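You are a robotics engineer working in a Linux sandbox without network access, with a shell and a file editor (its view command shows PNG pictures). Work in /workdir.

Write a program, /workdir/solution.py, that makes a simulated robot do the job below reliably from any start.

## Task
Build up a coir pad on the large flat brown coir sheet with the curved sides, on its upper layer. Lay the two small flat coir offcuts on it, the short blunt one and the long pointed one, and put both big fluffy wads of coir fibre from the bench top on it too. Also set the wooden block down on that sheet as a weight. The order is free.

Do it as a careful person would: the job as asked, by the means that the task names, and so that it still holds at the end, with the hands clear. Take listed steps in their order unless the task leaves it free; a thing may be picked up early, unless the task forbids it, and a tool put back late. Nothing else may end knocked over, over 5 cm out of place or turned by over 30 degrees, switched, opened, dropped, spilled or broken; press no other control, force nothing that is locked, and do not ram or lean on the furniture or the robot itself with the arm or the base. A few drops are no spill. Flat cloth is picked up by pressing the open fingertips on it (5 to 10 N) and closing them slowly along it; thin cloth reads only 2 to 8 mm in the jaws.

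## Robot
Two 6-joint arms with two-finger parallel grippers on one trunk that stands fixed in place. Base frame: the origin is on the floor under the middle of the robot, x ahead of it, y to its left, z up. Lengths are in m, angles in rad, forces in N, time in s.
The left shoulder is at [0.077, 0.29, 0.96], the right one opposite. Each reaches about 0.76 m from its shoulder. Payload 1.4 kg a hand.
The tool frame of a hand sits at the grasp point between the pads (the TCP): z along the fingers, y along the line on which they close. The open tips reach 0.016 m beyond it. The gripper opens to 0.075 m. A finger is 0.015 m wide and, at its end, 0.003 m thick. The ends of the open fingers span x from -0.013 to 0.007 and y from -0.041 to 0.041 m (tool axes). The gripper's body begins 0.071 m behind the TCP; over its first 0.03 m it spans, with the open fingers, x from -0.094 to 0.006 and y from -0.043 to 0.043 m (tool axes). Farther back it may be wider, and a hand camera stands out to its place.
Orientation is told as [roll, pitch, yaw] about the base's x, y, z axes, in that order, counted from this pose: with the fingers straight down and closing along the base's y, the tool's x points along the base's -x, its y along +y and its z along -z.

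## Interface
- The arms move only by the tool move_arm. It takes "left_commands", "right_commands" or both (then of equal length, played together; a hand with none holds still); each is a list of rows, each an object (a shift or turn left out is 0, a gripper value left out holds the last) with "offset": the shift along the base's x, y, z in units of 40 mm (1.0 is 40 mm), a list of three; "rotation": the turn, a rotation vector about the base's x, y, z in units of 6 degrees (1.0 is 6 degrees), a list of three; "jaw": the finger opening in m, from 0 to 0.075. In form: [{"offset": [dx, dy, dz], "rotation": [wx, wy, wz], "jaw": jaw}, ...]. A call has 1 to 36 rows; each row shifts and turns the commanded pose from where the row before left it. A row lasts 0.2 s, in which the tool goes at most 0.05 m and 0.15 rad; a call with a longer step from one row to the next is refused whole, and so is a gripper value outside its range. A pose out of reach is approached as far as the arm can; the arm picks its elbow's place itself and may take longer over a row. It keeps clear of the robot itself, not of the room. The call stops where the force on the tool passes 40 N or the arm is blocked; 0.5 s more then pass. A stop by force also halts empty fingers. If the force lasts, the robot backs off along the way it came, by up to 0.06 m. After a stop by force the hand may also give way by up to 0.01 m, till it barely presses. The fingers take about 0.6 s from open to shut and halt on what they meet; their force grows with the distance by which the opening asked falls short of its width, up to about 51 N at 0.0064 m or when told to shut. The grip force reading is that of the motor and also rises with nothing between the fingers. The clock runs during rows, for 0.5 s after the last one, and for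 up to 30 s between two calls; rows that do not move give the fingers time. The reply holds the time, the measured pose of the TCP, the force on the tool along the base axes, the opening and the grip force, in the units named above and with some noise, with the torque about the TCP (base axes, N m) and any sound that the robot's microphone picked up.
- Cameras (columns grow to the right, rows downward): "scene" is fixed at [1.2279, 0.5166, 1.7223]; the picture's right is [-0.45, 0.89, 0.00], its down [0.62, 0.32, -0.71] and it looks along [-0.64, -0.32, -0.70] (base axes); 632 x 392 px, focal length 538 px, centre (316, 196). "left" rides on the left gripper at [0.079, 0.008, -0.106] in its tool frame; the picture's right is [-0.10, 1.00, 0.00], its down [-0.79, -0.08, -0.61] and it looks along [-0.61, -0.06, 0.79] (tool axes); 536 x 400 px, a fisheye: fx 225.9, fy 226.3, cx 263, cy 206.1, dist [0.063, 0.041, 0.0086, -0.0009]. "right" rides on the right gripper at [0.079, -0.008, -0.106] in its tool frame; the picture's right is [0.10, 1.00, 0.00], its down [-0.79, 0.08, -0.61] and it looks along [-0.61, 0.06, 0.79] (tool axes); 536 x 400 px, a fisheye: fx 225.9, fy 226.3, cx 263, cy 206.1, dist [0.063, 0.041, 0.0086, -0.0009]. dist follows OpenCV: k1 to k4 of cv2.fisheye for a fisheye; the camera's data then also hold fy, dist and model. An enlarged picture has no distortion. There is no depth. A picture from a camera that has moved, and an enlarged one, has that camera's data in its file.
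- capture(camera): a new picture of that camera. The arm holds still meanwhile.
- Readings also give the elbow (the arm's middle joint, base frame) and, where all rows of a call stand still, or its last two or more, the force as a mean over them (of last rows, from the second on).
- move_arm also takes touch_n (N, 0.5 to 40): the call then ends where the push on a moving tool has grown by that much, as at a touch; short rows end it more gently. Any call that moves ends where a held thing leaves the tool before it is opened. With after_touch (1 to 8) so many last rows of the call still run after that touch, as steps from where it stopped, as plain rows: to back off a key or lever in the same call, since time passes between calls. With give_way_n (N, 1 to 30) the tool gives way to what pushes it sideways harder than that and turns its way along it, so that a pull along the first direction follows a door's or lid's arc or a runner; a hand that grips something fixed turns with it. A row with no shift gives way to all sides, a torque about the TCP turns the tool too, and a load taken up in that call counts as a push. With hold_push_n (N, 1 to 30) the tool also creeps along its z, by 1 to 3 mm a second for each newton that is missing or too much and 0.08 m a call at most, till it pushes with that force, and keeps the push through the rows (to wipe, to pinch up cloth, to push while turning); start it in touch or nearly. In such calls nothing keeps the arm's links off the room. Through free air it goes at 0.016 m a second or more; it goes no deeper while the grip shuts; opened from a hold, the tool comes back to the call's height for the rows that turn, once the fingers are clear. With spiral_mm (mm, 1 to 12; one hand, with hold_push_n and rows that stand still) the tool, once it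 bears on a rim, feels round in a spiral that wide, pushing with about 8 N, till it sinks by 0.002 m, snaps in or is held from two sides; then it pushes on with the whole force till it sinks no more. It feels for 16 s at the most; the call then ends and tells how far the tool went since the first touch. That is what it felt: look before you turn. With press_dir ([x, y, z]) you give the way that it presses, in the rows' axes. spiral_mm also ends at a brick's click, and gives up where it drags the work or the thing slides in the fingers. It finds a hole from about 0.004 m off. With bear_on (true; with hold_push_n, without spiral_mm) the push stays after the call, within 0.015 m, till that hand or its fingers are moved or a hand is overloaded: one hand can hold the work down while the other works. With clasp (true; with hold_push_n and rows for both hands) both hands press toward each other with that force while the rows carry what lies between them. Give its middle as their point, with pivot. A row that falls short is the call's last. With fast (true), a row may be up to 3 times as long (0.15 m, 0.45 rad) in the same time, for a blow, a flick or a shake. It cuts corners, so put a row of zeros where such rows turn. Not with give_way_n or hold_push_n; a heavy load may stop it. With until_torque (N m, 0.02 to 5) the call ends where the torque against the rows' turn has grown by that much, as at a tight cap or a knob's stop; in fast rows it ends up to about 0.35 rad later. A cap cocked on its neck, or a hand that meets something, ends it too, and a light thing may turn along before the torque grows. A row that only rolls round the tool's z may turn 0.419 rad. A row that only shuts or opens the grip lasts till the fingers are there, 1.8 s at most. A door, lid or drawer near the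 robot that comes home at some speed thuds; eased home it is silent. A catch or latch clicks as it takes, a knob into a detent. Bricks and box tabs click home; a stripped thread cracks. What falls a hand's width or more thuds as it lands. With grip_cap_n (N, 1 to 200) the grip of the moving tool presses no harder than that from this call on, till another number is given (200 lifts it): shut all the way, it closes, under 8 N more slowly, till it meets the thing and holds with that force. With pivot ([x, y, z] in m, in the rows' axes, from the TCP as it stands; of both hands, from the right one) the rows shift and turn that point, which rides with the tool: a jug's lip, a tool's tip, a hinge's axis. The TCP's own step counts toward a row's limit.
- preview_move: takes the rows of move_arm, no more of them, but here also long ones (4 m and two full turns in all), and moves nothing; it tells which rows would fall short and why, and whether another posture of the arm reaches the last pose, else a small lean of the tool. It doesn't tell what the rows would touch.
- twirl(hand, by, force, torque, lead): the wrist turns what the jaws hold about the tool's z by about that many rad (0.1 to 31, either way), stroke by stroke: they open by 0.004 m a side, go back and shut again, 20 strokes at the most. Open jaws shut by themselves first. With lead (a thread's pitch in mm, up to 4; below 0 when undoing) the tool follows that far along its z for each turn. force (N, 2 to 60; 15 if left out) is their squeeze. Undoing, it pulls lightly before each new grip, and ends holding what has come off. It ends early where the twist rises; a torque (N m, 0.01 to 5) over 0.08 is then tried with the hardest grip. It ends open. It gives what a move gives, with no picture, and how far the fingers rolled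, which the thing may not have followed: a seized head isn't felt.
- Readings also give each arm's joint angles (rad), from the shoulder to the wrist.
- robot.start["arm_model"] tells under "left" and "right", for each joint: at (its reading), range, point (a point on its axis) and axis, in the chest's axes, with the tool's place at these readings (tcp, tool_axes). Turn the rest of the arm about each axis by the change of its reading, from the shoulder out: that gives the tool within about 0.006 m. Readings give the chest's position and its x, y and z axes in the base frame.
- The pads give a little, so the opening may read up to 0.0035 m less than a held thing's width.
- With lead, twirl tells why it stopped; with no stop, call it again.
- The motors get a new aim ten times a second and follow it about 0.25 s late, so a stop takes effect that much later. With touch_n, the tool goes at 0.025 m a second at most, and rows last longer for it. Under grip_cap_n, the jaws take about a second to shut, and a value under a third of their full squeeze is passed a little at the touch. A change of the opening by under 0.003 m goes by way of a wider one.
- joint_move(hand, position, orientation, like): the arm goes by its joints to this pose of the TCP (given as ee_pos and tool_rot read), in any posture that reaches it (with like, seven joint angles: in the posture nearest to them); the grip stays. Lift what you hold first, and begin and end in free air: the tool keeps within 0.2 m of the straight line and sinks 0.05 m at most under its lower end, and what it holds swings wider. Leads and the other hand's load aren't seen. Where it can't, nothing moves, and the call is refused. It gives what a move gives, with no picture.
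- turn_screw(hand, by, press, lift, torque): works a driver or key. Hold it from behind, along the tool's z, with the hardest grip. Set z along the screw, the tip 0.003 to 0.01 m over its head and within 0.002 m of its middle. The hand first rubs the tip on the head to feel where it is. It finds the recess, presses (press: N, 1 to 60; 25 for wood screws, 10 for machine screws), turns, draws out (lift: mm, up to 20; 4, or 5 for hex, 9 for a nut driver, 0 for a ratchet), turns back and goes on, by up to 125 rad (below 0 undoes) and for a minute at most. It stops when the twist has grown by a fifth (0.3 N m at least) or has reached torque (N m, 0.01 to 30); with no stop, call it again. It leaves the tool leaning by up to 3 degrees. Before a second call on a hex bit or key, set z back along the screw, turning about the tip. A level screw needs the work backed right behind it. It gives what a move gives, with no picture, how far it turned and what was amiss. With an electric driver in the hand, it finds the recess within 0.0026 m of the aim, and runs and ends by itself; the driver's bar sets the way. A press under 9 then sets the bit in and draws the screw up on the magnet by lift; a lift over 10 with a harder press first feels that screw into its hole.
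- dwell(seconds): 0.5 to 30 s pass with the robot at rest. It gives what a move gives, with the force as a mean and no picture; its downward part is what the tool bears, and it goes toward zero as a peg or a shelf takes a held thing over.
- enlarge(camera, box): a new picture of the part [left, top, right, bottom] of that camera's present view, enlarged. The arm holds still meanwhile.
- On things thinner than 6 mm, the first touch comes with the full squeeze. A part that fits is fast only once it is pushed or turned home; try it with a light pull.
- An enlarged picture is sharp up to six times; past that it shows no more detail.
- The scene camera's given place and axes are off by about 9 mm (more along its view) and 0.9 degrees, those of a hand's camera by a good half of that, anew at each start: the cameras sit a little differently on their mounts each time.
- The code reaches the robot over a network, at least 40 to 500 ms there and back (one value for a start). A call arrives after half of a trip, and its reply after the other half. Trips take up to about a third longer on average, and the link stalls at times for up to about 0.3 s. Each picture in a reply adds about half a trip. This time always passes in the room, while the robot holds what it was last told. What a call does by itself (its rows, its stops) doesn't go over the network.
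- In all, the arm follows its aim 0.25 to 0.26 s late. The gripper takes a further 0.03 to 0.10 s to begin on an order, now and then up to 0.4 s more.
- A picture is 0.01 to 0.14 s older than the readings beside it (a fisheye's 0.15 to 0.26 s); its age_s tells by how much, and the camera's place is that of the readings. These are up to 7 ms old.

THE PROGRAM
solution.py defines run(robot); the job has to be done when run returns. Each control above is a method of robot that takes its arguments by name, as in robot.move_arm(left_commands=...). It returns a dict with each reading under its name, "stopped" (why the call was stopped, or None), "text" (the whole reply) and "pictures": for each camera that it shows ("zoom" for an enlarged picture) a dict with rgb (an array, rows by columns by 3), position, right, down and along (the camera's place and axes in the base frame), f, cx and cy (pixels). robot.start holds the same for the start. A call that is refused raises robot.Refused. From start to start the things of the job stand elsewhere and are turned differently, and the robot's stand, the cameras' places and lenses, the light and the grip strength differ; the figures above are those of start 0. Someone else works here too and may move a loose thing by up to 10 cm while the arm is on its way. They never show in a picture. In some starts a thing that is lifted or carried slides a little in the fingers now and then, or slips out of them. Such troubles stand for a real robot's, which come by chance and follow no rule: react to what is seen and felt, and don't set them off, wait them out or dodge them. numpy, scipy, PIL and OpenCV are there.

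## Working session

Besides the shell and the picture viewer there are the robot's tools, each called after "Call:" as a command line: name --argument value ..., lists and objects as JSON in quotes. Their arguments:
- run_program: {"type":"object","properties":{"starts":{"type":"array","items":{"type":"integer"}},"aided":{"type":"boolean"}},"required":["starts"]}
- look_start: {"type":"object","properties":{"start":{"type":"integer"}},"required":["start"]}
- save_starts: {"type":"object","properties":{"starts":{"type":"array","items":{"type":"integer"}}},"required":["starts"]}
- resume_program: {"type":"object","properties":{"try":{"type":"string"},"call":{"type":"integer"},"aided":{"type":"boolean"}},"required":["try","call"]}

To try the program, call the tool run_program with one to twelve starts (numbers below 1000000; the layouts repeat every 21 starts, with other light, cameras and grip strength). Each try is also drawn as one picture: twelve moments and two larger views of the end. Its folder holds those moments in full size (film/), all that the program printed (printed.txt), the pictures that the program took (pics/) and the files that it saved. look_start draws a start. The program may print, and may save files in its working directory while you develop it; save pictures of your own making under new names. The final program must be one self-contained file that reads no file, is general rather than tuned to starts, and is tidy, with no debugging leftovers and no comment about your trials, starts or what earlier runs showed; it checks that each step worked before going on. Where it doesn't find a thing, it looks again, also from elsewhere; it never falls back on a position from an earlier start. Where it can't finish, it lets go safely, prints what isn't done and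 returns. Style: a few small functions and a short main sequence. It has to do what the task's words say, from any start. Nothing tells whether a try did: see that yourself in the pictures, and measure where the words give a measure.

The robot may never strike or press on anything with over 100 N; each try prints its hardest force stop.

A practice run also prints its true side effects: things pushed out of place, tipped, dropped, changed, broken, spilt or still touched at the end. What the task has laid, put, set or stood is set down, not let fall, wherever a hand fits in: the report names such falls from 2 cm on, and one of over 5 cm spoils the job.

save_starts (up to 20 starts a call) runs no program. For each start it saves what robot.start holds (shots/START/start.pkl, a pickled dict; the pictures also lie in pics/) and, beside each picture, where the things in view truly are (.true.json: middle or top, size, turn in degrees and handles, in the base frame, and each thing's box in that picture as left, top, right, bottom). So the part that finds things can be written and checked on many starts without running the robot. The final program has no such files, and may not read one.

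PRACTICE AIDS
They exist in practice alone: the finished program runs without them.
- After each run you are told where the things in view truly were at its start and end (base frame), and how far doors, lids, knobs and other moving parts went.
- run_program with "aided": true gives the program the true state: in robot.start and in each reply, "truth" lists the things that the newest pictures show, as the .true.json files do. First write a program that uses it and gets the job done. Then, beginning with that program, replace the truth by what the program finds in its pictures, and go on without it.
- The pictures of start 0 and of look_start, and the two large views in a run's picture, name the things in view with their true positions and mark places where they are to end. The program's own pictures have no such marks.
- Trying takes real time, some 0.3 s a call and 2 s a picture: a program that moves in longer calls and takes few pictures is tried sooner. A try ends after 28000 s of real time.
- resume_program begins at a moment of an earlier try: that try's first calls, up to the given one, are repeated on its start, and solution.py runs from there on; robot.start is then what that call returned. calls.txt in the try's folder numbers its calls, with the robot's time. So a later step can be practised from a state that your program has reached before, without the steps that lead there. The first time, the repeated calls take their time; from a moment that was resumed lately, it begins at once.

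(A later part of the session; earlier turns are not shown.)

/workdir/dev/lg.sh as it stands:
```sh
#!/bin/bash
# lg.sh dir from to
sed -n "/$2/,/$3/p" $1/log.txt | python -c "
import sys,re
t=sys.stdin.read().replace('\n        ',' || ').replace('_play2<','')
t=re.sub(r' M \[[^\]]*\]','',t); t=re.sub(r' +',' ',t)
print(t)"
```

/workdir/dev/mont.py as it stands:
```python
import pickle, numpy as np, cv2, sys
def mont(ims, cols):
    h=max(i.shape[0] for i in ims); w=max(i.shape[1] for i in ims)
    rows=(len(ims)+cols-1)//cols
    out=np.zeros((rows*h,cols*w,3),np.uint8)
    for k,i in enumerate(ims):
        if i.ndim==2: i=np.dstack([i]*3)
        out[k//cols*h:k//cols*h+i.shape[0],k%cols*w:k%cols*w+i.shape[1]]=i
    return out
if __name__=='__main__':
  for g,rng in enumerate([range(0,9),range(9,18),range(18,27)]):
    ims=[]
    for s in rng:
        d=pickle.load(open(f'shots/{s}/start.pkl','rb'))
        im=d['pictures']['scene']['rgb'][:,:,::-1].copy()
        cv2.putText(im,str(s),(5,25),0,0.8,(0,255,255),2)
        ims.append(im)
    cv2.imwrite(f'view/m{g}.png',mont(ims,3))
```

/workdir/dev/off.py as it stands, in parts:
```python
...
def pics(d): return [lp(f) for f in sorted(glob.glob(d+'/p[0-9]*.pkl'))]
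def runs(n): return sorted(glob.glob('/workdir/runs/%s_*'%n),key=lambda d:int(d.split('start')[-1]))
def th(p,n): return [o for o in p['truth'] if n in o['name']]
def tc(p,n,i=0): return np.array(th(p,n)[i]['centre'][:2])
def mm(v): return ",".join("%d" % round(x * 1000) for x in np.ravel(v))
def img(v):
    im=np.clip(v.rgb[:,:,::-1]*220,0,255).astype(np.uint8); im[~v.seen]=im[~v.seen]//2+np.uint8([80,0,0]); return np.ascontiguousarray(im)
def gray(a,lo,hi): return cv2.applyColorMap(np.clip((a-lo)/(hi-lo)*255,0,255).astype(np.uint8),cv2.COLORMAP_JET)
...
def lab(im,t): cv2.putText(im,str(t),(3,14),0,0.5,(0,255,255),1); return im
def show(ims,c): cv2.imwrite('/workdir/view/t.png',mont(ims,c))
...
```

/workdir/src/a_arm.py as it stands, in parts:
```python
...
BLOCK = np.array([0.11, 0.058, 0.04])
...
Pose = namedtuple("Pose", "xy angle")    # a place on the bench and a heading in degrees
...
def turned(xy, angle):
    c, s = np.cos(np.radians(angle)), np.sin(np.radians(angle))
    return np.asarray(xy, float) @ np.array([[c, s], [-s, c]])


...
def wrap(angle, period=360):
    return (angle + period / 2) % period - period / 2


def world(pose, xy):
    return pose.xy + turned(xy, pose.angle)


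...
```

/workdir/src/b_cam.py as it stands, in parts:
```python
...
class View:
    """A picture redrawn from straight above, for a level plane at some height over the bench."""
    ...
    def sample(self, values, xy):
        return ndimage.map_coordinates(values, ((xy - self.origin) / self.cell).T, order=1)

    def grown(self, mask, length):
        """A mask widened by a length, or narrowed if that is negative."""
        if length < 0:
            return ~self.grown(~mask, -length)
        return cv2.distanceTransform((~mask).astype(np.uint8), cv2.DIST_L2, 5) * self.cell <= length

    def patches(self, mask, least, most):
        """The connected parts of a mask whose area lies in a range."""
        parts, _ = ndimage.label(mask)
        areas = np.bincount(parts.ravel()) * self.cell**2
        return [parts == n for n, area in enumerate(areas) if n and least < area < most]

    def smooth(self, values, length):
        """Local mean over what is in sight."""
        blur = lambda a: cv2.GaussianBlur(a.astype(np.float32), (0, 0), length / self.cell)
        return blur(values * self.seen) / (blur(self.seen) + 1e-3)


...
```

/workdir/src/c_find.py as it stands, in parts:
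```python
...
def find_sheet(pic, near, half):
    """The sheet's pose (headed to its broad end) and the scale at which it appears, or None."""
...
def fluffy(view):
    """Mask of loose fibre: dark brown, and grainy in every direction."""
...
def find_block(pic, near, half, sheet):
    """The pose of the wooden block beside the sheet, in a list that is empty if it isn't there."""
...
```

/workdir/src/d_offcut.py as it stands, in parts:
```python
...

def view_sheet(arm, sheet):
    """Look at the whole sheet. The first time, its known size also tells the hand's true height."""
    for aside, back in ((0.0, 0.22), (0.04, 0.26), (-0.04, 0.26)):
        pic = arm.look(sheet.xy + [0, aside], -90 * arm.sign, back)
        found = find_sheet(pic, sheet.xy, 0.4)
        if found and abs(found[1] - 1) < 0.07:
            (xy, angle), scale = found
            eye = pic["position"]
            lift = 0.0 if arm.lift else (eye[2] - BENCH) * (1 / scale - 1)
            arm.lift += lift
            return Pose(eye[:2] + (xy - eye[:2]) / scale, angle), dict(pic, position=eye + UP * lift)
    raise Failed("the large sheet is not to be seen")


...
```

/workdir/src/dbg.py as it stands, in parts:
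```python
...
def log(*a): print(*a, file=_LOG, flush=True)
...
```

Call:
run_program --starts '[9,3,5,10,19,20]' --aided true

```text
start 9: the program ran to its end; ended at 562 s after 343 calls; force stops 0; side effects: none; picture: runs/027_start9/film.png
truly, at the start (base frame, m): narrow coir offcut middle [0.43, -0.35, 0.751], its own corners [[0.388, -0.346, 0.751], [0.4, -0.377, 0.751], [0.468, -0.353, 0.751], [0.464, -0.326, 0.751]], 100% lying open; pale coir ply middle [0.465, -0.129, 0.752], its own corners [[0.296, -0.065, 0.752], [0.299, -0.164, 0.752], [0.632, -0.226, 0.752], [0.637, -0.043, 0.752]], 100% lying open; pointed coir offcut middle [0.317, -0.282, 0.751], its own corners [[0.239, -0.284, 0.751], [0.239, -0.29, 0.751], [0.397, -0.283, 0.751], [0.392, -0.254, 0.751]], 100% lying open; coir wad middle [0.433, 0.063, 0.77]; coir wad middle [0.601, 0.082, 0.763]; wooden pressing block middle [0.737, 0.218, 0.77], turned -137.0 degrees; long coir sheet middle [0.475, -0.129, 0.751], its own corners [[0.276, -0.064, 0.751], [0.278, -0.164, 0.751], [0.672, -0.226, 0.751], [0.679, -0.046, 0.751]], 100% lying open
truly, at the end (base frame, m): narrow coir offcut middle [0.314, -0.1, 0.763], its own corners [[0.303, -0.128, 0.753], [0.336, -0.12, 0.753], [0.321, -0.075, 0.753], [0.294, -0.078, 0.754]], 87% lying open; pale coir ply middle [0.46, -0.127, 0.752], its own corners [[0.294, -0.058, 0.752], [0.293, -0.157, 0.752], [0.625, -0.228, 0.752], [0.635, -0.045, 0.752]], 100% lying open; pointed coir offcut middle [0.428, -0.176, 0.765], its own corners [[0.376, -0.133, 0.753], [0.372, -0.137, 0.753], [0.47, -0.213, 0.753], [0.484, -0.187, 0.757]], 98% lying open; coir wad middle [0.373, -0.106, 0.773]; coir wad middle [0.555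, -0.146, 0.765]; wooden pressing block middle [0.466, -0.116, 0.772], turned 93.0 degrees; stapler arm middle [0.395, 0.498, 0.788], turned to -0.0 degrees (shut 0.0, open 5.0); black stapler middle [0.395, 0.5, 0.77], turned -82.0 degrees; plywood glue board middle [0.57, 0.485, 0.754], turned -90.0 degrees; long coir sheet middle [0.471, -0.127, 0.751], its own corners [[0.274, -0.057, 0.751], [0.272, -0.157, 0.751], [0.665, -0.229, 0.751], [0.676, -0.049, 0.751]], 100% lying open; wooden stirring stick middle [0.56, 0.585, 0.753], turned 2.0 degrees; kitchen scale middle [0.48, 0.71, 0.759], turned 90.0 degrees
truly, parts that move: stapler arm turns from 0 (shut) to 5 (open) degrees: -0 at the start, -0 to -0 on the way, -0 at the end
Not done: second wad: it is not to be seen

start 3: the program ran to its end; ended at 442 s after 300 calls; force stops 0; side effects: none; picture: runs/027_start3/film.png
truly, at the start (base frame, m): narrow coir offcut middle [0.43, -0.3, 0.751], its own corners [[0.388, -0.296, 0.751], [0.4, -0.327, 0.751], [0.468, -0.303, 0.751], [0.464, -0.276, 0.751]], 100% lying open; pale coir ply middle [0.465, -0.079, 0.752], its own corners [[0.296, -0.015, 0.752], [0.299, -0.114, 0.752], [0.632, -0.176, 0.752], [0.637, 0.007, 0.752]], 100% lying open; pointed coir offcut middle [0.317, -0.232, 0.751], its own corners [[0.239, -0.234, 0.751], [0.239, -0.24, 0.751], [0.397, -0.233, 0.751], [0.392, -0.204, 0.751]], 100% lying open; coir wad middle [0.433, 0.113, 0.77]; coir wad middle [0.601, 0.132, 0.763]; wooden pressing block middle [0.632, 0.28, 0.77], turned 106.0 degrees; long coir sheet middle [0.475, -0.079, 0.751], its own corners [[0.276, -0.014, 0.751], [0.278, -0.114, 0.751], [0.672, -0.176, 0.751], [0.679, 0.004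, 0.751]], 100% lying open; stapler arm middle [0.395, 0.548, 0.788], turned to -0.0 degrees (shut 0.0, open 5.0); black stapler middle [0.395, 0.55, 0.77], turned -82.0 degrees
truly, at the end (base frame, m): narrow coir offcut middle [0.319, -0.048, 0.761], its own corners [[0.311, -0.083, 0.753], [0.341, -0.072, 0.759], [0.331, -0.017, 0.753], [0.304, -0.013, 0.753]], 99% lying open; pale coir ply middle [0.465, -0.079, 0.752], its own corners [[0.296, -0.016, 0.752], [0.299, -0.115, 0.752], [0.632, -0.176, 0.752], [0.637, 0.008, 0.752]], 100% lying open; pointed coir offcut middle [0.419, -0.143, 0.762], its own corners [[0.35, -0.115, 0.756], [0.348, -0.118, 0.753], [0.489, -0.155, 0.753], [0.485, -0.133, 0.773]], 100% lying open; coir wad middle [0.391, -0.06, 0.772]; coir wad middle [0.566, -0.095, 0.765]; wooden pressing block middle [0.481, -0.077, 0.772], turned 97.0 degrees; stapler arm middle [0.395, 0.548, 0.788], turned to -0.0 degrees (shut 0.0, open 5.0); black stapler middle [0.395, 0.55, 0.77], turned -82.0 degrees; plywood glue board middle [0.57, 0.535, 0.754], turned -90.0 degrees; wooden stirring stick middle [0.56, 0.635, 0.753], turned 2.0 degrees; long coir sheet middle [0.475, -0.079, 0.751], its own corners [[0.276, -0.015, 0.751], [0.278, -0.115, 0.751], [0.672, -0.176, 0.751], [0.678, 0.004, 0.751]], 100% lying open
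truly, parts that move: stapler arm turns from 0 (shut) to 5 (open) degrees: -0 at the start, -0 to -0 on the way, -0 at the end
Not done: second wad: it is not to be seen

start 5: the program ran to its end; ended at 277 s after 164 calls; force stops 0; side effects: none; picture: runs/027_start5/film.png
truly, at the start (base frame, m): narrow coir offcut middle [0.38, -0.3, 0.751], its own corners [[0.338, -0.296, 0.751], [0.35, -0.327, 0.751], [0.418, -0.303, 0.751], [0.414, -0.276, 0.751]], 100% lying open; pale coir ply middle [0.415, -0.079, 0.752], its own corners [[0.246, -0.015, 0.752], [0.249, -0.114, 0.752], [0.582, -0.176, 0.752], [0.587, 0.007, 0.752]], 100% lying open; pointed coir offcut middle [0.267, -0.232, 0.751], its own corners [[0.189, -0.234, 0.751], [0.189, -0.24, 0.751], [0.347, -0.233, 0.751], [0.342, -0.204, 0.751]], 100% lying open; coir wad middle [0.383, 0.113, 0.77]; coir wad middle [0.551, 0.132, 0.763]; wooden pressing block middle [0.346, 0.391, 0.77], turned 0.0 degrees; long coir sheet middle [0.425, -0.079, 0.751], its own corners [[0.226, -0.014, 0.751], [0.228, -0.114, 0.751], [0.622, -0.176, 0.751], [0.629, 0.004, 0.751]], 100% lying open; stapler arm middle [0.345, 0.548, 0.788], turned to -0.0 degrees (shut 0.0, open 5.0); black stapler middle [0.345, 0.55, 0.77], turned -82.0 degrees; plywood glue board middle [0.52, 0.535, 0.754], turned -90.0 degrees
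truly, at the end (base frame, m): narrow coir offcut middle [0.267, -0.057, 0.762], its own corners [[0.261, -0.091, 0.753], [0.289, -0.079, 0.763], [0.279, -0.027, 0.753], [0.251, -0.023, 0.753]], 100% lying open; pale coir ply middle [0.417, -0.081, 0.752], its own corners [[0.247, -0.02, 0.752], [0.251, -0.119, 0.752], [0.585, -0.176, 0.752], [0.588, 0.007, 0.752]], 100% lying open; pointed coir offcut middle [0.385, -0.121, 0.756], its own corners [[0.317, -0.085, 0.753], [0.314, -0.09, 0.754], [0.449, -0.16, 0.767], [0.46, -0.132, 0.767]], 100% lying open; coir wad middle [0.332, -0.06, 0.774]; coir wad middle [0.525, -0.094, 0.765]; wooden pressing block middle [0.433, -0.067, 0.773], turned -79.0 degrees; stapler arm middle [0.345, 0.548, 0.788], turned to -0.0 degrees (shut 0.0, open 5.0); black stapler middle [0.345, 0.55, 0.77], turned -82.0 degrees; plywood glue board middle [0.52, 0.535, 0.754], turned -90.0 degrees; wooden stirring stick middle [0.51, 0.635, 0.753], turned 2.0 degrees; long coir sheet middle [0.427, -0.081, 0.751], its own corners [[0.228, -0.02, 0.751], [0.23, -0.12, 0.751], [0.625, -0.176, 0.751], [0.63, 0.005, 0.751]], 100% lying open; kitchen scale middle [0.43, 0.76, 0.759], turned 90.0 degrees
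truly, parts that move: stapler arm turns from 0 (shut) to 5 (open) degrees: -0 at the start, -0 to -0 on the way, -0 at the end

start 10: the program ran to its end; ended at 495 s after 305 calls; force stops 0; side effects: none; picture: runs/027_start10/film.png
truly, at the start (base frame, m): narrow coir offcut middle [0.38, -0.35, 0.751], its own corners [[0.338, -0.346, 0.751], [0.35, -0.377, 0.751], [0.418, -0.353, 0.751], [0.414, -0.326, 0.751]], 100% lying open; pale coir ply middle [0.415, -0.129, 0.752], its own corners [[0.246, -0.065, 0.752], [0.249, -0.164, 0.752], [0.582, -0.226, 0.752], [0.587, -0.043, 0.752]], 100% lying open; pointed coir offcut middle [0.267, -0.282, 0.751], its own corners [[0.189, -0.284, 0.751], [0.189, -0.29, 0.751], [0.347, -0.283, 0.751], [0.342, -0.254, 0.751]], 100% lying open; coir wad middle [0.383, 0.063, 0.77]; coir wad middle [0.551, 0.082, 0.763]; wooden pressing block middle [0.599, 0.202, 0.77], turned -108.0 degrees; long coir sheet middle [0.425, -0.129, 0.751], its own corners [[0.226, -0.064, 0.751], [0.228, -0.164, 0.751], [0.622, -0.226, 0.751], [0.629, -0.046, 0.751]], 100% lying open; stapler arm middle [0.345, 0.498, 0.788], turned to -0.0 degrees (shut 0.0, open 5.0)
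truly, at the end (base frame, m): narrow coir offcut middle [0.276, -0.114, 0.763], its own corners [[0.263, -0.141, 0.753], [0.296, -0.136, 0.755], [0.286, -0.09, 0.753], [0.259, -0.09, 0.753]], 87% lying open; pale coir ply middle [0.415, -0.129, 0.752], its own corners [[0.247, -0.064, 0.752], [0.249, -0.163, 0.752], [0.582, -0.227, 0.752], [0.588, -0.044, 0.752]], 100% lying open; pointed coir offcut middle [0.39, -0.167, 0.755], its own corners [[0.322, -0.132, 0.753], [0.319, -0.137, 0.753], [0.456, -0.204, 0.761], [0.465, -0.176, 0.761]], 100% lying open; coir wad middle [0.335, -0.107, 0.774]; coir wad middle [0.515, -0.142, 0.765]; wooden pressing block middle [0.428, -0.118, 0.775], turned -80.0 degrees; stapler arm middle [0.345, 0.498, 0.788], turned to -0.0 degrees (shut 0.0, open 5.0); black stapler middle [0.345, 0.5, 0.77], turned -82.0 degrees; plywood glue board middle [0.52, 0.485, 0.754], turned -90.0 degrees; wooden stirring stick middle [0.51, 0.585, 0.753], turned 2.0 degrees; long coir sheet middle [0.426, -0.129, 0.751], its own corners [[0.227, -0.063, 0.751], [0.228, -0.163, 0.751], [0.622, -0.228, 0.751], [0.63, -0.047, 0.751]], 100% lying open; kitchen scale middle [0.43, 0.71, 0.759], turned 90.0 degrees
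truly, parts that move: stapler arm turns from 0 (shut) to 5 (open) degrees: -0 at the start, -0 to -0 on the way, -0 at the end
Not done: second wad: it is not to be seen

start 19: the program ran to its end; ended at 508 s after 333 calls; force stops 0; side effects: none; picture: runs/027_start19/film.png
truly, at the start (base frame, m): narrow coir offcut middle [0.48, -0.3, 0.751], its own corners [[0.438, -0.296, 0.751], [0.45, -0.327, 0.751], [0.518, -0.303, 0.751], [0.514, -0.276, 0.751]], 100% lying open; pale coir ply middle [0.515, -0.079, 0.752], its own corners [[0.346, -0.015, 0.752], [0.349, -0.114, 0.752], [0.682, -0.176, 0.752], [0.687, 0.007, 0.752]], 100% lying open; pointed coir offcut middle [0.367, -0.232, 0.751], its own corners [[0.289, -0.234, 0.751], [0.289, -0.24, 0.751], [0.447, -0.233, 0.751], [0.442, -0.204, 0.751]], 100% lying open; coir wad middle [0.483, 0.113, 0.77]; coir wad middle [0.651, 0.132, 0.763]; wooden pressing block middle [0.558, 0.373, 0.77], turned 89.0 degrees; long coir sheet middle [0.525, -0.079, 0.751], its own corners [[0.326, -0.014, 0.751], [0.328, -0.114, 0.751], [0.722, -0.176, 0.751], [0.729, 0.004, 0.751]], 100% lying open; stapler arm middle [0.445, 0.548, 0.788], turned to -0.0 degrees (shut 0.0, open 5.0); black stapler middle [0.445, 0.55, 0.77], turned -82.0 degrees
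truly, at the end (base frame, m): narrow coir offcut middle [0.376, -0.07, 0.763], its own corners [[0.359, -0.095, 0.753], [0.392, -0.095, 0.753], [0.388, -0.046, 0.753], [0.361, -0.044, 0.754]], 87% lying open; pale coir ply middle [0.514, -0.08, 0.752], its own corners [[0.345, -0.017, 0.752], [0.348, -0.116, 0.752], [0.681, -0.176, 0.752], [0.686, 0.007, 0.752]], 100% lying open; pointed coir offcut middle [0.491, -0.128, 0.765], its own corners [[0.433, -0.096, 0.753], [0.43, -0.101, 0.753], [0.538, -0.157, 0.753], [0.547, -0.129, 0.756]], 99% lying open; coir wad middle [0.435, -0.061, 0.773]; coir wad middle [0.623, -0.089, 0.765]; wooden pressing block middle [0.528, -0.066, 0.772], turned 100.0 degrees; stapler arm middle [0.445, 0.548, 0.788], turned to -0.0 degrees (shut 0.0, open 5.0); black stapler middle [0.445, 0.55, 0.77], turned -82.0 degrees; plywood glue board middle [0.62, 0.535, 0.754], turned -90.0 degrees
truly, parts that move: stapler arm turns from 0 (shut) to 5 (open) degrees: -0 at the start, -0 to -0 on the way, -0 at the end
Not done: second wad: it is not to be seen

start 20: the program ran to its end; ended at 370 s after 201 calls; force stops 0; side effects: none; picture: runs/027_start20/film.png
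truly, at the start (base frame, m): narrow coir offcut middle [0.38, -0.3, 0.751], its own corners [[0.338, -0.296, 0.751], [0.35, -0.327, 0.751], [0.418, -0.303, 0.751], [0.414, -0.276, 0.751]], 100% lying open; pale coir ply middle [0.415, -0.079, 0.752], its own corners [[0.246, -0.015, 0.752], [0.249, -0.114, 0.752], [0.582, -0.176, 0.752], [0.587, 0.007, 0.752]], 100% lying open; pointed coir offcut middle [0.267, -0.232, 0.751], its own corners [[0.189, -0.234, 0.751], [0.189, -0.24, 0.751], [0.347, -0.233, 0.751], [0.342, -0.204, 0.751]], 100% lying open; coir wad middle [0.383, 0.113, 0.77]; coir wad middle [0.551, 0.132, 0.763]; wooden pressing block middle [0.382, 0.316, 0.77], turned -8.0 degrees; long coir sheet middle [0.425, -0.079, 0.751], its own corners [[0.226, -0.014, 0.751], [0.228, -0.114, 0.751], [0.622, -0.176, 0.751], [0.629, 0.004, 0.751]], 100% lying open
truly, at the end (base frame, m): narrow coir offcut middle [0.29, -0.096, 0.764], its own corners [[0.294, -0.06, 0.753], [0.271, -0.071, 0.774], [0.276, -0.127, 0.765], [0.3, -0.132, 0.752]], 99% lying open; pale coir ply middle [0.416, -0.084, 0.752], its own corners [[0.246, -0.026, 0.752], [0.251, -0.125, 0.752], [0.586, -0.176, 0.752], [0.586, 0.008, 0.752]], 100% lying open; pointed coir offcut middle [0.393, -0.142, 0.758], its own corners [[0.324, -0.119, 0.754], [0.322, -0.124, 0.753], [0.457, -0.17, 0.753], [0.463, -0.141, 0.753]], 100% lying open; coir wad middle [0.339, -0.071, 0.774]; coir wad middle [0.528, -0.083, 0.765]; wooden pressing block middle [0.432, -0.067, 0.772], turned -78.0 degrees; stapler arm middle [0.345, 0.548, 0.788], turned to -0.0 degrees (shut 0.0, open 5.0); black stapler middle [0.345, 0.55, 0.77], turned -82.0 degrees; plywood glue board middle [0.52,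 0.535, 0.754], turned -90.0 degrees; wooden stirring stick middle [0.51, 0.635, 0.753], turned 2.0 degrees; long coir sheet middle [0.427, -0.084, 0.751], its own corners [[0.226, -0.026, 0.751], [0.23, -0.126, 0.751], [0.626, -0.175, 0.751], [0.627, 0.006, 0.751]], 100% lying open; kitchen scale middle [0.43, 0.76, 0.759], turned 90.0 degrees
truly, parts that move: stapler arm turns from 0 (shut) to 5 (open) degrees: -0 at the start, -0 to -0 on the way, -0 at the end
```

```bash
cd /workdir; for d in runs/027_*; do echo $d; cat $d/res.txt | grep -v "^   grip\|^   release" | cut -c1-190; done
```

```text
runs/027_start10
pointed offcut tries 1 t 74.2 p6 ply 415,-129 0 | poi -25,-41,13 0.85 | nar -35,-221,-1 1.00 | wad -32,192,18 | wad 136,211,11 | blo 184,331,18 y-108 t0
blunt offcut tries 1 t 133.2 p9 ply 415,-129 0 | poi -25,-41,13 0.85 | nar -132,10,12 0.75 | wad -32,192,18 | wad 136,211,11 | blo 184,331,18 y-108 t0
first wad tries 1 t 214.6 p16 ply 415,-128 -0 | poi -21,-35,11 0.96 | nar -132,9,11 0.75 | wad -73,21,21 | wad 135,211,11 | blo 183,331,18 y-108 t0
   FAILED p24 _Finit2<search<put_wad<attempt it is not to be seen
   FAILED p30 _Finit2<search<put_wad<attempt it is not to be seen
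   FAILED p36 _Finit2<search<put_wad<attempt it is not to be seen
   FAILED p42 _Finit2<search<put_wad<attempt it is not to be seen
   FAILED p48 _Finit2<search<put_wad<attempt it is not to be seen
   FAILED p54 _Finit2<search<put_wad<attempt it is not to be seen
   FAILED p60 _Finit2<search<put_wad<attempt it is not to be seen
second wad tries 8 t 446.2 p61 ply 415,-128 -0 | poi -21,-35,11 0.96 | nar -132,9,11 0.75 | wad -73,21,21 | wad 93,-15,13 | blo 183,331,18 y-108 t0
block tries 1 t 490.3 p65 ply 415,-129 -0 | poi -25,-38,3 1.00 | nar -139,14,11 0.87 | wad -80,22,22 | wad 100,-12,13 | blo 13,11,23 y-80 t2
runs/027_start19
pointed offcut tries 1 t 62.9 p6 ply 515,-79 0 | poi -22,-45,13 0.93 | nar -35,-221,-1 1.00 | wad -32,192,18 | wad 136,211,11 | blo 43,452,18 y89 t0
blunt offcut tries 1 t 119.9 p9 ply 515,-79 0 | poi -22,-45,13 0.93 | nar -130,13,11 0.89 | wad -32,192,18 | wad 136,211,11 | blo 43,452,18 y89 t0
first wad tries 1 t 203.8 p16 ply 515,-80 0 | poi -21,-46,13 0.98 | nar -137,11,10 0.94 | wad -79,18,21 | wad 137,211,11 | blo 46,453,18 y89 t0
   FAILED p24 _Finit2<search<put_wad<attempt it is not to be seen
   FAILED p30 _Finit2<search<put_wad<attempt it is not to be seen
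   FAILED p36 _Finit2<search<put_wad<attempt it is not to be seen
   FAILED p42 _Finit2<search<put_wad<attempt it is not to be seen
   FAILED p48 _Finit2<search<put_wad<attempt it is not to be seen
   FAILED p54 _Finit2<search<put_wad<attempt it is not to be seen
   FAILED p60 _Finit2<search<put_wad<attempt it is not to be seen
second wad tries 8 t 426.4 p61 ply 514,-80 0 | poi -21,-46,13 0.99 | nar -138,11,11 0.87 | wad -79,18,21 | wad 109,-10,13 | blo 47,453,18 y89 t0
   FAILED p64 _Finit2<check<move<via it is not in the fingers
block tries 2 t 503.2 p69 ply 514,-80 0 | poi -23,-48,13 0.99 | nar -138,11,11 0.87 | wad -79,19,21 | wad 109,-10,13 | blo 14,14,20 y100 t0
runs/027_start20
pointed offcut tries 1 t 74.5 p6 ply 415,-79 0 | poi -29,-43,6 1.00 | nar -35,-221,-1 1.00 | wad -32,192,18 | wad 136,211,11 | blo -33,395,18 y-8 t0
   FAILED p8 _Finit2<check<move<via it is not in the fingers
blunt offcut tries 2 t 192.4 p12 ply 415,-79 0 | poi -29,-43,6 1.00 | nar -121,-1,9 0.96 | wad -32,192,18 | wad 136,211,11 | blo -33,395,18 y-8 t0
first wad tries 1 t 268.1 p19 ply 417,-85 2 | poi -25,-57,6 1.00 | nar -124,-7,12 1.00 | wad -75,15,22 | wad 141,213,11 | blo -22,402,18 y-8 t0
second wad tries 1 t 322.4 p22 ply 416,-84 2 | poi -25,-57,6 1.00 | nar -124,-8,12 1.00 | wad -75,15,22 | wad 112,-3,13 | blo -20,401,18 y-8 t0
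block tries 1 t 364.8 p26 ply 416,-84 2 | poi -25,-57,6 1.00 | nar -126,-8,12 0.99 | wad -77,16,22 | wad 112,-3,13 | blo 17,16,20 y-78 t0
runs/027_start3
pointed offcut tries 1 t 61.9 p6 ply 465,-79 0 | poi -47,-63,9 1.00 | nar -35,-221,-1 1.00 | wad -32,192,18 | wad 136,211,11 | blo 167,359,18 y106 t0
blunt offcut tries 1 t 112.5 p9 ply 465,-79 0 | poi -47,-63,9 1.00 | nar -146,32,9 1.00 | wad -32,192,18 | wad 136,211,11 | blo 167,359,18 y106 t0
first wad tries 1 t 191.4 p16 ply 465,-79 0 | poi -47,-63,9 1.00 | nar -146,31,9 0.99 | wad -74,19,20 | wad 137,211,11 | blo 168,358,18 y106 t0
   FAILED p24 _Finit2<search<put_wad<attempt it is not to be seen
   FAILED p30 _Finit2<search<put_wad<attempt it is not to be seen
   FAILED p36 _Finit2<search<put_wad<attempt it is not to be seen
   FAILED p42 _Finit2<search<put_wad<attempt it is not to be seen
   FAILED p48 _Finit2<search<put_wad<attempt it is not to be seen
   FAILED p54 _Finit2<search<put_wad<attempt it is not to be seen
   FAILED p60 _Finit2<search<put_wad<attempt it is not to be seen
second wad tries 8 t 398.0 p61 ply 465,-79 0 | poi -47,-63,9 1.00 | nar -146,32,9 0.96 | wad -74,19,20 | wad 95,-17,13 | blo 169,358,18 y106 t0
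block tries 1 t 438.2 p65 ply 465,-79 0 | poi -46,-64,10 1.00 | nar -146,32,9 0.99 | wad -74,19,20 | wad 101,-16,13 | blo 16,2,20 y97 t0
runs/027_start5
pointed offcut tries 1 t 65.8 p6 ply 415,-79 0 | poi -28,-38,6 1.00 | nar -35,-221,-1 1.00 | wad -32,192,18 | wad 136,211,11 | blo -69,470,18 y0 t0
blunt offcut tries 1 t 114.6 p9 ply 415,-79 0 | poi -28,-38,6 1.00 | nar -150,27,10 1.00 | wad -32,192,18 | wad 136,211,11 | blo -69,470,18 y0 t0
first wad tries 1 t 183.8 p16 ply 417,-82 1 | poi -28,-38,6 1.00 | nar -151,27,10 1.00 | wad -79,23,21 | wad 137,212,11 | blo -65,474,18 y0 t0
second wad tries 1 t 231.4 p19 ply 417,-81 1 | poi -28,-39,6 1.00 | nar -150,26,10 1.00 | wad -79,22,21 | wad 108,-15,13 | blo -64,473,18 y0 t0
block tries 1 t 272.3 p23 ply 417,-81 1 | poi -33,-40,4 1.00 | nar -150,26,10 1.00 | wad -85,22,22 | wad 108,-15,13 | blo 16,14,21 y-79 t1
runs/027_start9
pointed offcut tries 1 t 78.4 p6 ply 465,-129 0 | poi -24,-41,13 0.93 | nar -35,-221,-1 1.00 | wad -32,192,18 | wad 136,211,11 | blo 272,347,18 y-137 t0
blunt offcut tries 1 t 143.8 p9 ply 465,-129 0 | poi -24,-41,13 0.93 | nar -133,15,11 0.89 | wad -32,192,18 | wad 136,211,11 | blo 272,347,18 y-137 t0
first wad tries 1 t 227.7 p16 ply 464,-126 -1 | poi -24,-41,12 0.99 | nar -142,23,11 0.85 | wad -83,17,21 | wad 132,211,11 | blo 265,350,18 y-137 t0
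   FAILED p24 _Finit2<search<put_wad<attempt it is not to be seen
   FAILED p30 _Finit2<search<put_wad<attempt it is not to be seen
   FAILED p36 _Finit2<search<put_wad<attempt it is not to be seen
   FAILED p42 _Finit2<search<put_wad<attempt it is not to be seen
   FAILED p48 _Finit2<search<put_wad<attempt it is not to be seen
   FAILED p54 _Finit2<search<put_wad<attempt it is not to be seen
   FAILED p60 _Finit2<search<put_wad<attempt it is not to be seen
second wad tries 8 t 465.9 p61 ply 460,-127 -2 | poi -24,-41,12 0.99 | nar -142,22,11 0.89 | wad -82,17,21 | wad 93,-15,13 | blo 268,352,18 y-137 t0
   FAILED p63 _Finit2<set_block<attempt<_attempt2 it is out of reach
block tries 2 t 557.4 p68 ply 460,-127 -2 | poi -31,-50,13 0.98 | nar -147,23,11 0.87 | wad -88,19,21 | wad 95,-16,13 | blo 6,11,20 y93 t0
```

```bash
cd /workdir && dev/lg.sh runs/027_start19 'picture 64' 'picture 65' | cut -c1-230; cd dev; cat > t4.py <<'E'
from off import *
ims=[]
for d in runs('027'):
    P=[p for p in pics(d) if 'view_sheet' in p['who'] and p['side']=='left']
    for p in (P[2],P[-1]):
        s=find_sheet(p,tc(p,'coir ply'),0.4)[0]
        v=View(p,s.xy,0.24,0.002,0.02); im=img(v); b=fluffy(v); e=b&~v.grown(b,-0.003); im[e]=(0,255,0)
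        print(d[-7:],[round(m.sum()*4e-6,4) for m in v.patches(b,0,1)])
        ims.append(lab(im,p['file'][-16:]))
show(ims,6)
E
python t4.py
```

```text
picture 64 _picture2<take_block<set_block
l move<take_block 1 t 442.1 554,389,815 [-86.2 0.6 -31.8] F [-5.1, -2.1, 0.4] g 0.0749 0.0 || ply 514,-80 0 | wooden p 558,373,770 low 750 0
l move<take_block 1 t 443.0 554,388,813 [-86.5 0.2 -31.9] F [-12.0, -4.0, 1.0] g 0.0749 0.0 || ply 514,-80 0 | wooden p 558,373,770 low 750 0
l move<take_block 1 t 443.8 556,389,810 [-86.3 0.3 -31.8] F [-1.3, -0.1, 0.7] g 0.0749 0.0 || ply 514,-80 0 | wooden p 558,373,770 low 750 0
l move<take_block 4 t 445.2 555,388,776 [-86.5 0.1 -31.9] F [1.4, 0.4, 1.5] g 0.0749 0.1 || ply 514,-80 0 | wooden p 558,373,770 low 750 0
l move<take_block 1 t 446.1 555,388,775 [-86.4 0.2 -31.8] F [-1.2, 0.6, 0.8] g 0.0749 0.0 || ply 514,-80 0 | wooden p 558,373,770 low 750 0
l grip<_grip2 3 t 447.6 555,387,776 [-86.1 -0. -31.9] F [2.9, 1.7, 2.4] g 0.0582 55.1 || ply 514,-80 0 | wooden p 559,373,770 low 750 1
## grip 0.0582 555,387,776 [-86. -0. -32.]
l move<via 4 t 449.0 548,386,795 [-86.2 -2.2 -32.2] F [-3.8, -0.7, -3.0] g 0.0579 53.7 || ply 514,-80 0 | wooden p 553,371,788 low 768 1
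l move<via 2 t 450.2 556,389,819 [-86. 0.4 -31.5] F [6.5, 1.9, -1.4] g 0.0482 0.0 || ply 514,-80 0 | wooden p 564,380,770 low 750 0
l move<via 19 t 451.2 558,384,826 [-86.1 1. -31.3] F [-0.1, -1.2, 0.1] g 0.0 37.7 stopped in row 2 (left hand): the held thing left the tool; the commanded pose is now the || ply 514,-80 0 | wooden p 564,380,770 low 750 0
## FAILED p64 _Finit2<check<move<via it is not in the fingers
l release<_release2 8 t 455.0 556,384,822 [-86.1 0.4 -31.5] F [-3.6, -2.2, 0.0] g 0.075 0.1 || ply 514,-80 0 | wooden p 564,380,770 low 750 0
l move<via 2 t 456.1 558,384,864 [-86.2 1.1 -31.4] F [-12.9, -3.7, -1.2] g 0.075 0.2 || ply 514,-80 0 | wooden p 564,380,770 low 750 0
l move<travel 15 t 459.7 442,-38,955 [-89.5 16. -12.4] F [-8.5, 9.0, -5.0] g 0.075 0.1 || ply 514,-80 0 | coir wad 435,-62,773 low 766 
picture 65 _picture2<look<view_sheet

_start3 [np.float64(0.0459)]
_start3 [np.float64(0.0463)]
_start5 [np.float64(0.0194), np.float64(0.0226)]
_start5 [np.float64(0.0474)]
_start9 [np.float64(0.0475)]
_start9 [np.float64(0.0513)]
start10 [np.float64(0.0449)]
start10 [np.float64(0.0191), np.float64(0.0209)]
start19 [np.float64(0.0482)]
start19 [np.float64(0.0495)]
start20 [np.float64(0.0186), np.float64(0.0218)]
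start20 [np.float64(0.0477)]
```

View /workdir/view/t.png

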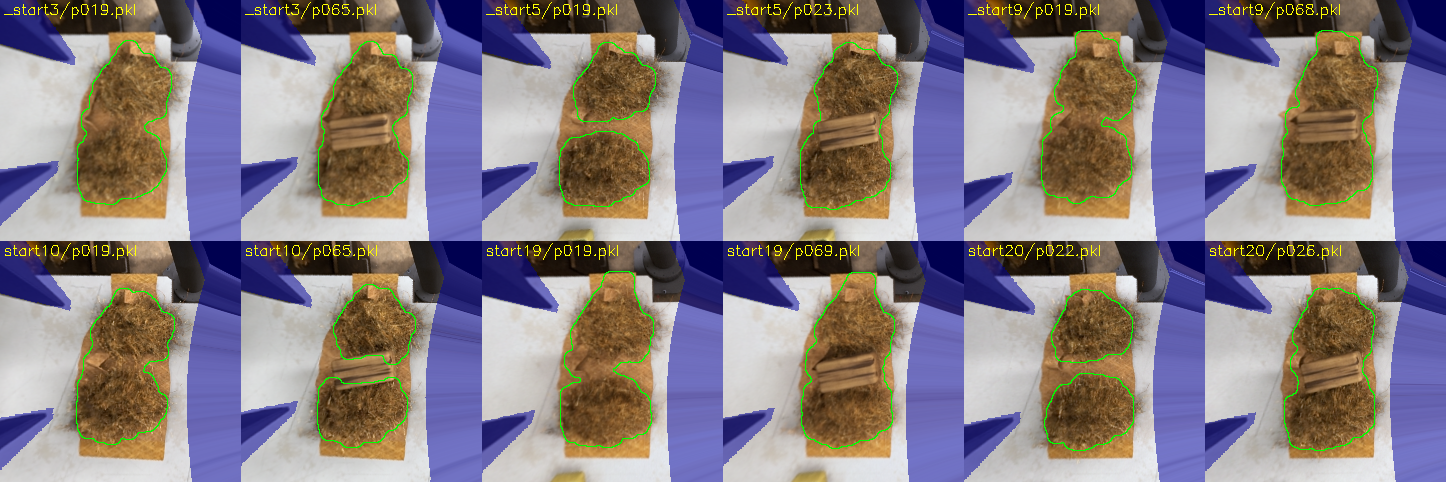

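```bash
cd /workdir/dev; cat > t6.py <<'E'
from off import *
import time
def grain(pic,sheet):
    v=View(pic,sheet.xy,0.24,0.001)
    grid=np.moveaxis(np.mgrid[-0.22:0.23:0.001,-0.14:0.14:0.001],0,-1)
    g=v.sample(np.log(v.green+0.03),world(sheet,grid.reshape(-1,2))).reshape(grid.shape[:2])
    return g.astype(np.float32)
ims=[]
for d in runs('027'):
    P=[p for p in pics(d) if 'view_sheet' in p['who'] and p['side']=='right']
    S=[find_sheet(p,tc(p,'coir ply'),0.4)[0] for p in P]
    G=[grain(p,s) for p,s in zip(P,S)]
    for a,b in ((G[0],G[1]),(G[-2],G[-1])):
        t=time.time()
        hp=lambda g: g-cv2.GaussianBlur(g,(0,0),8)
        H=np.eye(3,dtype=np.float32)
        _,H=cv2.findTransformECC(b,a,H,cv2.MOTION_HOMOGRAPHY,(3,50,1e-5),None,5)
        a=cv2.warpPerspective(a,H,b.shape[::-1],flags=cv2.WARP_INVERSE_MAP|1,borderMode=1)
        df=b-a; df-=np.median(df)
        e=cv2.GaussianBlur(abs(cv2.GaussianBlur(df,(0,0),1.5)-cv2.GaussianBlur(df,(0,0),12)),(0,0),5)
        print(d[-7:],time.time()-t,np.median(e),e.max())
        ims+=[cv2.cvtColor(np.clip(np.exp(b)*350,0,255).astype(np.uint8),8),gray(e,0,0.08)]
show([cv2.resize(i,None,fx=.65,fy=.65) for i in ims],8)
E
python t6.py
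```

```text
_start3 0.06215333938598633 0.02512866 0.76944506
_start3 0.06170535087585449 0.020353446 0.6931253
_start5 0.07980203628540039 0.02392155 0.7972906
_start5 0.033963680267333984 0.017728295 0.3277874
_start9 0.0698690414428711 0.033732627 0.7071081
_start9 0.04295754432678223 0.013893619 0.6220135
start10 0.06013798713684082 0.030467499 0.26425585
start10 0.04037165641784668 0.016625512 0.31971815
start19 0.09924674034118652 0.02183589 0.6680553
start19 0.028670549392700195 0.010952352 0.45199844
start20 0.052553653717041016 0.009982469 0.92589563
start20 0.04419255256652832 0.021434262 0.30643517
```

View /workdir/view/t.png

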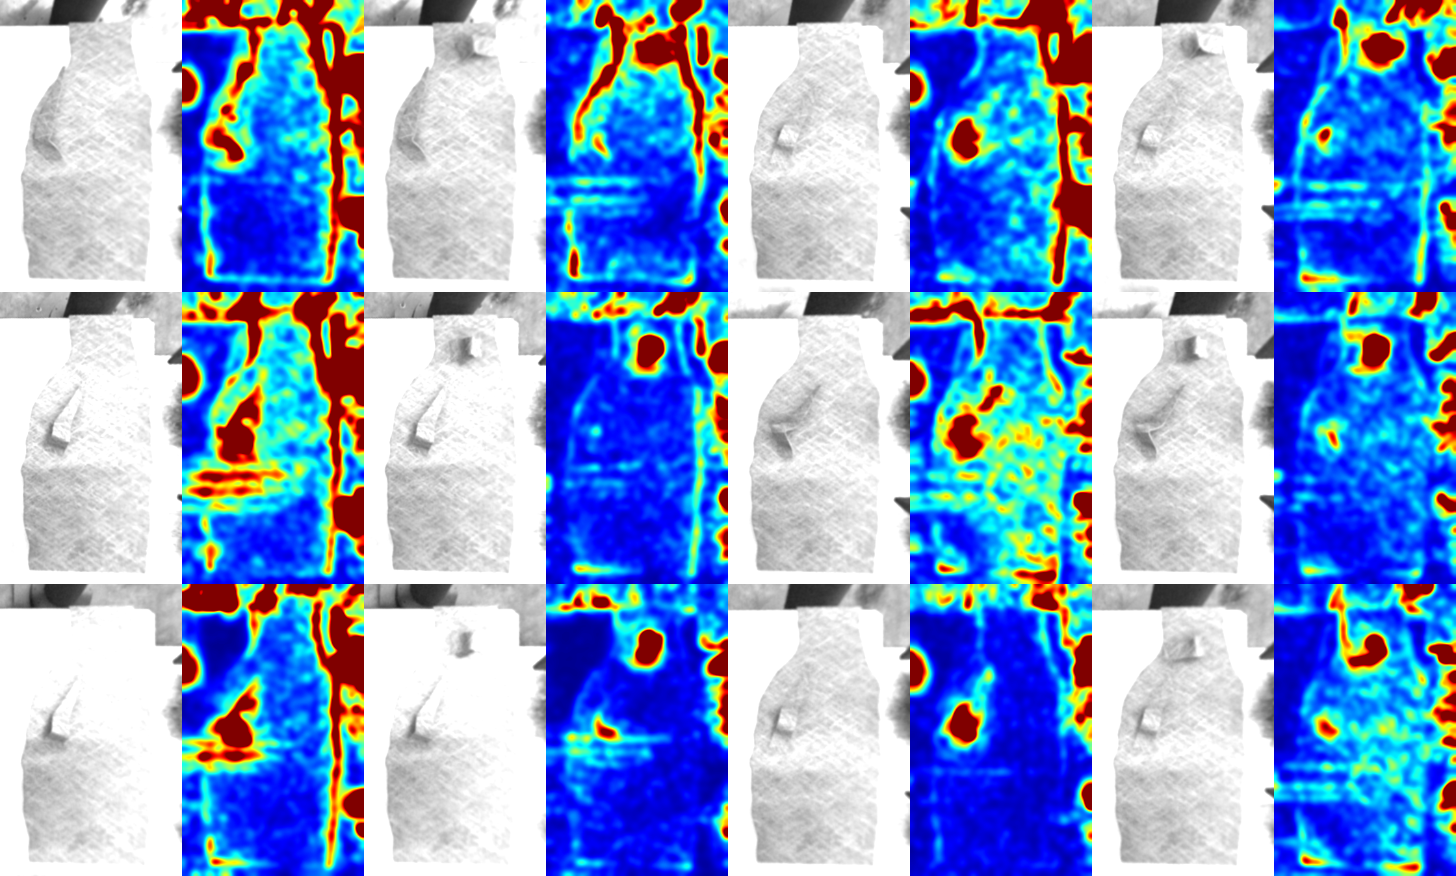

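```bash
cd /workdir && dev/lg.sh runs/027_start20 'picture 8' 'picture 9' | tail -14 | cut -c1-200; cd dev; cat > t7.py <<'E'
from off import *
import time
def face(pic, pose, size, height=0.0):
    view = View(pic, pose.xy, max(size), 0.001, height)
    grid = np.stack(np.meshgrid(*[np.arange(-s / 2, s / 2, 0.002) for s in size], indexing="ij"), -1)
    light = cv2.GaussianBlur(np.log(view.green + 0.03), (0, 0), 1)
    return view.sample(light, world(pose, grid.reshape(-1, 2))).reshape(grid.shape[:2])
def match(pic, near, half, grain):
    view = View(pic, near, half, 0.002, BLOCK[2])
    light = np.log(view.green + 0.03); n=len(light); best=(-1,)
    for angle in range(0,360,4):
        im=cv2.warpAffine(light, cv2.getRotationMatrix2D(((n-1)/2,)*2, -angle, 1), (n,n))
        fit=cv2.matchTemplate(im, grain, cv2.TM_CCOEFF_NORMED)
        at=np.array(np.unravel_index(fit.argmax(), fit.shape))-(np.array(fit.shape)-1)/2
        best=max(best,(fit.max(),angle,tuple(near+turned(at*0.002,angle))))
    return best
for d in runs('027')+runs('025'):
    P=pics(d); h=[p for p in P if 'home_in' in p['who']][-1]
    b=find_block(h,tc(h,'block'),0.18,Pose(tc(h,'coir ply'),0))[0]
    g=face(h,b,BLOCK[:2]-0.004,BLOCK[2])
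    V=[p for p in P if ('view_sheet' in p['who'] or p['who'].endswith(('look<put_wad','look<set_block'))) and p['side']=='left']
    out=[]
    for p in (h,V[1],V[2],V[-1]):
        t=time.time(); q,a,xy=match(p,tc(p,'coir ply') if p is not h else b.xy+0.03,0.25,g)
        out+=['|',round(float(q),2),mm(xy-tc(p,'block')),round(wrap(a-th(p,'block')[0]['yaw'],180))]
    print(d[-9:],*out,round(time.time()-t,2))
E
python t7.py
```

```text
r press<pinch 5 t 104.5 382,-296,771 [-74.7 -0.1 0.8] F [1.2, -1.8, 8.7] g 0.0678 0.0 || ply 415,-79 0 | narrow c 382,-298,751 low 751 
r press<stroke 13 t 109.0 382,-295,770 [-74.8 0.2 0.9] F [0.1, -1.0, 6.7] g 0.0286 2.3 || ply 415,-79 0 | narrow c 382,-291,751 low 751 
r press<stroke 10 t 112.1 383,-294,772 [-75. 0.6 1.4] F [2.1, -0.2, -0.7] g 0.014 1.4 stopped in row 6 (right hand): the held thing left the tool; the commanded pose is now the || ply 415,-79 0 | narr
r press<stroke 5 t 119.7 387,-293,771 [-74.8 1.7 1.5] F [-1.4, -0.3, 7.0] g 0.002 0.1 || ply 415,-79 0 | narrow c 373,-277,751 low 751 
r grip<_grip2 3 t 121.0 387,-293,771 [-74.8 1.7 1.5] F [-2.0, 0.9, 7.0] g 0.002 0.0 || ply 415,-79 0 | narrow c 373,-277,751 low 751 
## grip 0.002 387,-293,771 [-75. 2. 1.]
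r move<via 3 t 123.0 379,-292,790 [-74.9 -0.4 1.7] F [0.2, -0.5, -1.4] g 0.0 40.8 || ply 415,-79 0 | narrow c 369,-276,751 low 751 
## FAILED p8 _Finit2<check<move<via it is not in the fingers
r release<_release2 8 t 125.5 380,-293,790 [-74.9 -0.3 1.6] F [-0.7, -0.6, -2.5] g 0.075 0.1 || ply 415,-79 0 | narrow c 369,-276,751 low 751 
r move<via 3 t 126.8 378,-292,860 [-74.9 -0.3 1.6] F [1.5, -0.4, -3.1] g 0.075 0.1 || ply 415,-79 0 | narrow c 369,-276,751 low 751 
r move<travel 23 t 132.2 408,-92,977 [89.7 -6.5 4.4] F [-6.5, -5.6, -2.9] g 0.075 0.0 || ply 415,-79 0 | pointed 386,-122,758 low 753 
r move<travel 2 t 133.4 401,-84,964 [90.8 -2.1 -0.9] F [1.0, 0.7, -0.2] g 0.075 0.1 || ply 415,-79 0 | pointed 386,-122,758 low 753 
picture 9 _picture2<look<view_sheet

27_start3 | 0.95 -2,5 6 | 0.55 -52,-152 -6 | 0.69 -105,-190 -10 | 0.85 -4,-6 3 0.08
27_start5 | 0.93 3,4 0 | 0.6 -133,-374 24 | 0.58 -133,-378 24 | 0.64 48,186 -9 0.08
27_start9 | 0.98 7,7 -5 | 0.71 -407,-156 21 | 0.79 -403,-135 21 | 0.79 -131,202 -33 0.07
7_start10 | 0.96 -2,6 0 | 0.71 -108,-123 24 | 0.67 -46,-255 -80 | 0.78 -3,-7 0 0.08
7_start19 | 0.98 -4,2 3 | 0.63 43,-249 7 | 0.56 -1,-410 -13 | 0.6 -9,-6 4 0.08
7_start20 | 0.95 0,6 0 | 0.67 -87,-205 76 | 0.69 215,-211 -68 | 0.63 -141,178 -34 0.08
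25_start1 | 0.93 -1,6 0 | 0.58 -195,-235 -32 | 0.53 -216,-623 -32 | 0.94 2,13 0 0.08
25_start4 | 0.97 1,3 -1 | 0.66 190,-176 19 | 0.67 -6,-479 -9 | 0.93 4,7 1 0.08
25_start7 | 0.96 -3,6 1 | 0.75 -315,-104 -51 | 0.72 -250,-101 -55 | 0.69 -192,-80 -17 0.08
25_start9 | 1.0 -1,3 0 | 0.75 -291,-259 -39 | 0.78 -225,-413 -39 | 0.78 -225,-413 -39 0.08
5_start19 | 0.96 -4,2 3 | 0.59 -26,-420 -1 | 0.55 -1,-417 11 | 0.7 -5,-15 4 0.09
```

```bash
cd /workdir/dev; cat > t7.py <<'E'
from off import *
import time
def relief(view):
    light = np.log(view.green + 0.03)
    return np.tanh((view.smooth(light, 0.0012) - view.smooth(light, S2)) / K) * view.seen
def face(pic, pose, size, height=0.0):
    view = View(pic, pose.xy, max(size), 0.001, height)
    grid = np.stack(np.meshgrid(*[np.arange(-s / 2, s / 2, 0.001) for s in size], indexing="ij"), -1)
    return view.sample(relief(view), world(pose, grid.reshape(-1, 2))).reshape(grid.shape[:2])
def match(pic, near, half, grain):
    view = View(pic, near, half, 0.001, BLOCK[2])
    light = relief(view); n=len(light); best=(-1,)
    for angle in range(0,360,3):
        im=cv2.warpAffine(light, cv2.getRotationMatrix2D(((n-1)/2,)*2, -angle, 1), (n,n))
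        fit=cv2.matchTemplate(im, grain, cv2.TM_CCOEFF_NORMED)
        at=np.array(np.unravel_index(fit.argmax(), fit.shape))-(np.array(fit.shape)-1)/2
        best=max(best,(fit.max(),angle,tuple(near+turned(at*0.001,angle))))
    return best
S2,K=0.005,0.15
ims=[]
for d in runs('027')+runs('025'):
    P=pics(d); h=[p for p in P if 'home_in' in p['who']][-1]
    b=find_block(h,tc(h,'block'),0.18,Pose(tc(h,'coir ply'),0))[0]
    g=face(h,b,BLOCK[:2]-0.016,BLOCK[2])
    V=[p for p in P if ('view_sheet' in p['who'] or p['who'].endswith(('look<put_wad','look<set_block'))) and p['side']=='left']
    out=[]
    for p in (V[1],V[2],V[-1]):
        t=time.time(); q,a,xy=match(p,tc(p,'coir ply'),0.2,g)
        out+=['|',round(float(q),2),mm(xy-tc(p,'block')),round(wrap(a-th(p,'block')[0]['yaw'],180))]
    print(d[-9:],*out,round(time.time()-t,2))
    ims+=[img(View(h,b.xy,0.08,0.001,BLOCK[2])),img(View(p,tc(p,'block'),0.08,0.001,BLOCK[2]))]
show(ims,8)
E
python t7.py
```

```text
27_start3 | 1.0 -239,-192 50 | 1.0 -221,-191 44 | 1.0 -66,174 50 0.26
27_start5 | 1.0 15,-282 -27 | 1.0 71,-280 -42 | 1.0 -89,173 58 0.27
27_start9 | 1.0 -242,-162 -88 | 1.0 -328,-168 -70 | 1.0 -50,164 57 0.25
7_start10 | 1.0 -216,-148 84 | 1.0 -269,-167 -87 | 1.0 -3,168 44 0.25
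7_start19 | 1.0 -18,-266 43 | 1.0 -87,-298 73 | 1.0 -55,150 47 0.23
7_start20 | 1.0 -23,-223 -16 | 1.0 -34,-224 -19 | 1.0 -68,170 48 0.23
25_start1 | 0.61 -251,-572 -32 | 1.0 -114,-564 -59 | 1.0 -169,-179 -1 0.24
25_start4 | 1.0 -29,-156 65 | 1.0 -56,-503 -55 | 1.0 -152,-188 -3 0.25
25_start7 | 1.0 -35,-538 -56 | 1.0 -222,-492 -86 | 1.0 -161,-169 -5 0.26
25_start9 | 1.0 -194,-550 -58 | 1.0 -292,-151 -88 | 1.0 -292,-151 -88 0.26
5_start19 | 1.0 8,-650 82 | 1.0 -124,-623 67 | 1.0 -168,-159 -7 0.25
```

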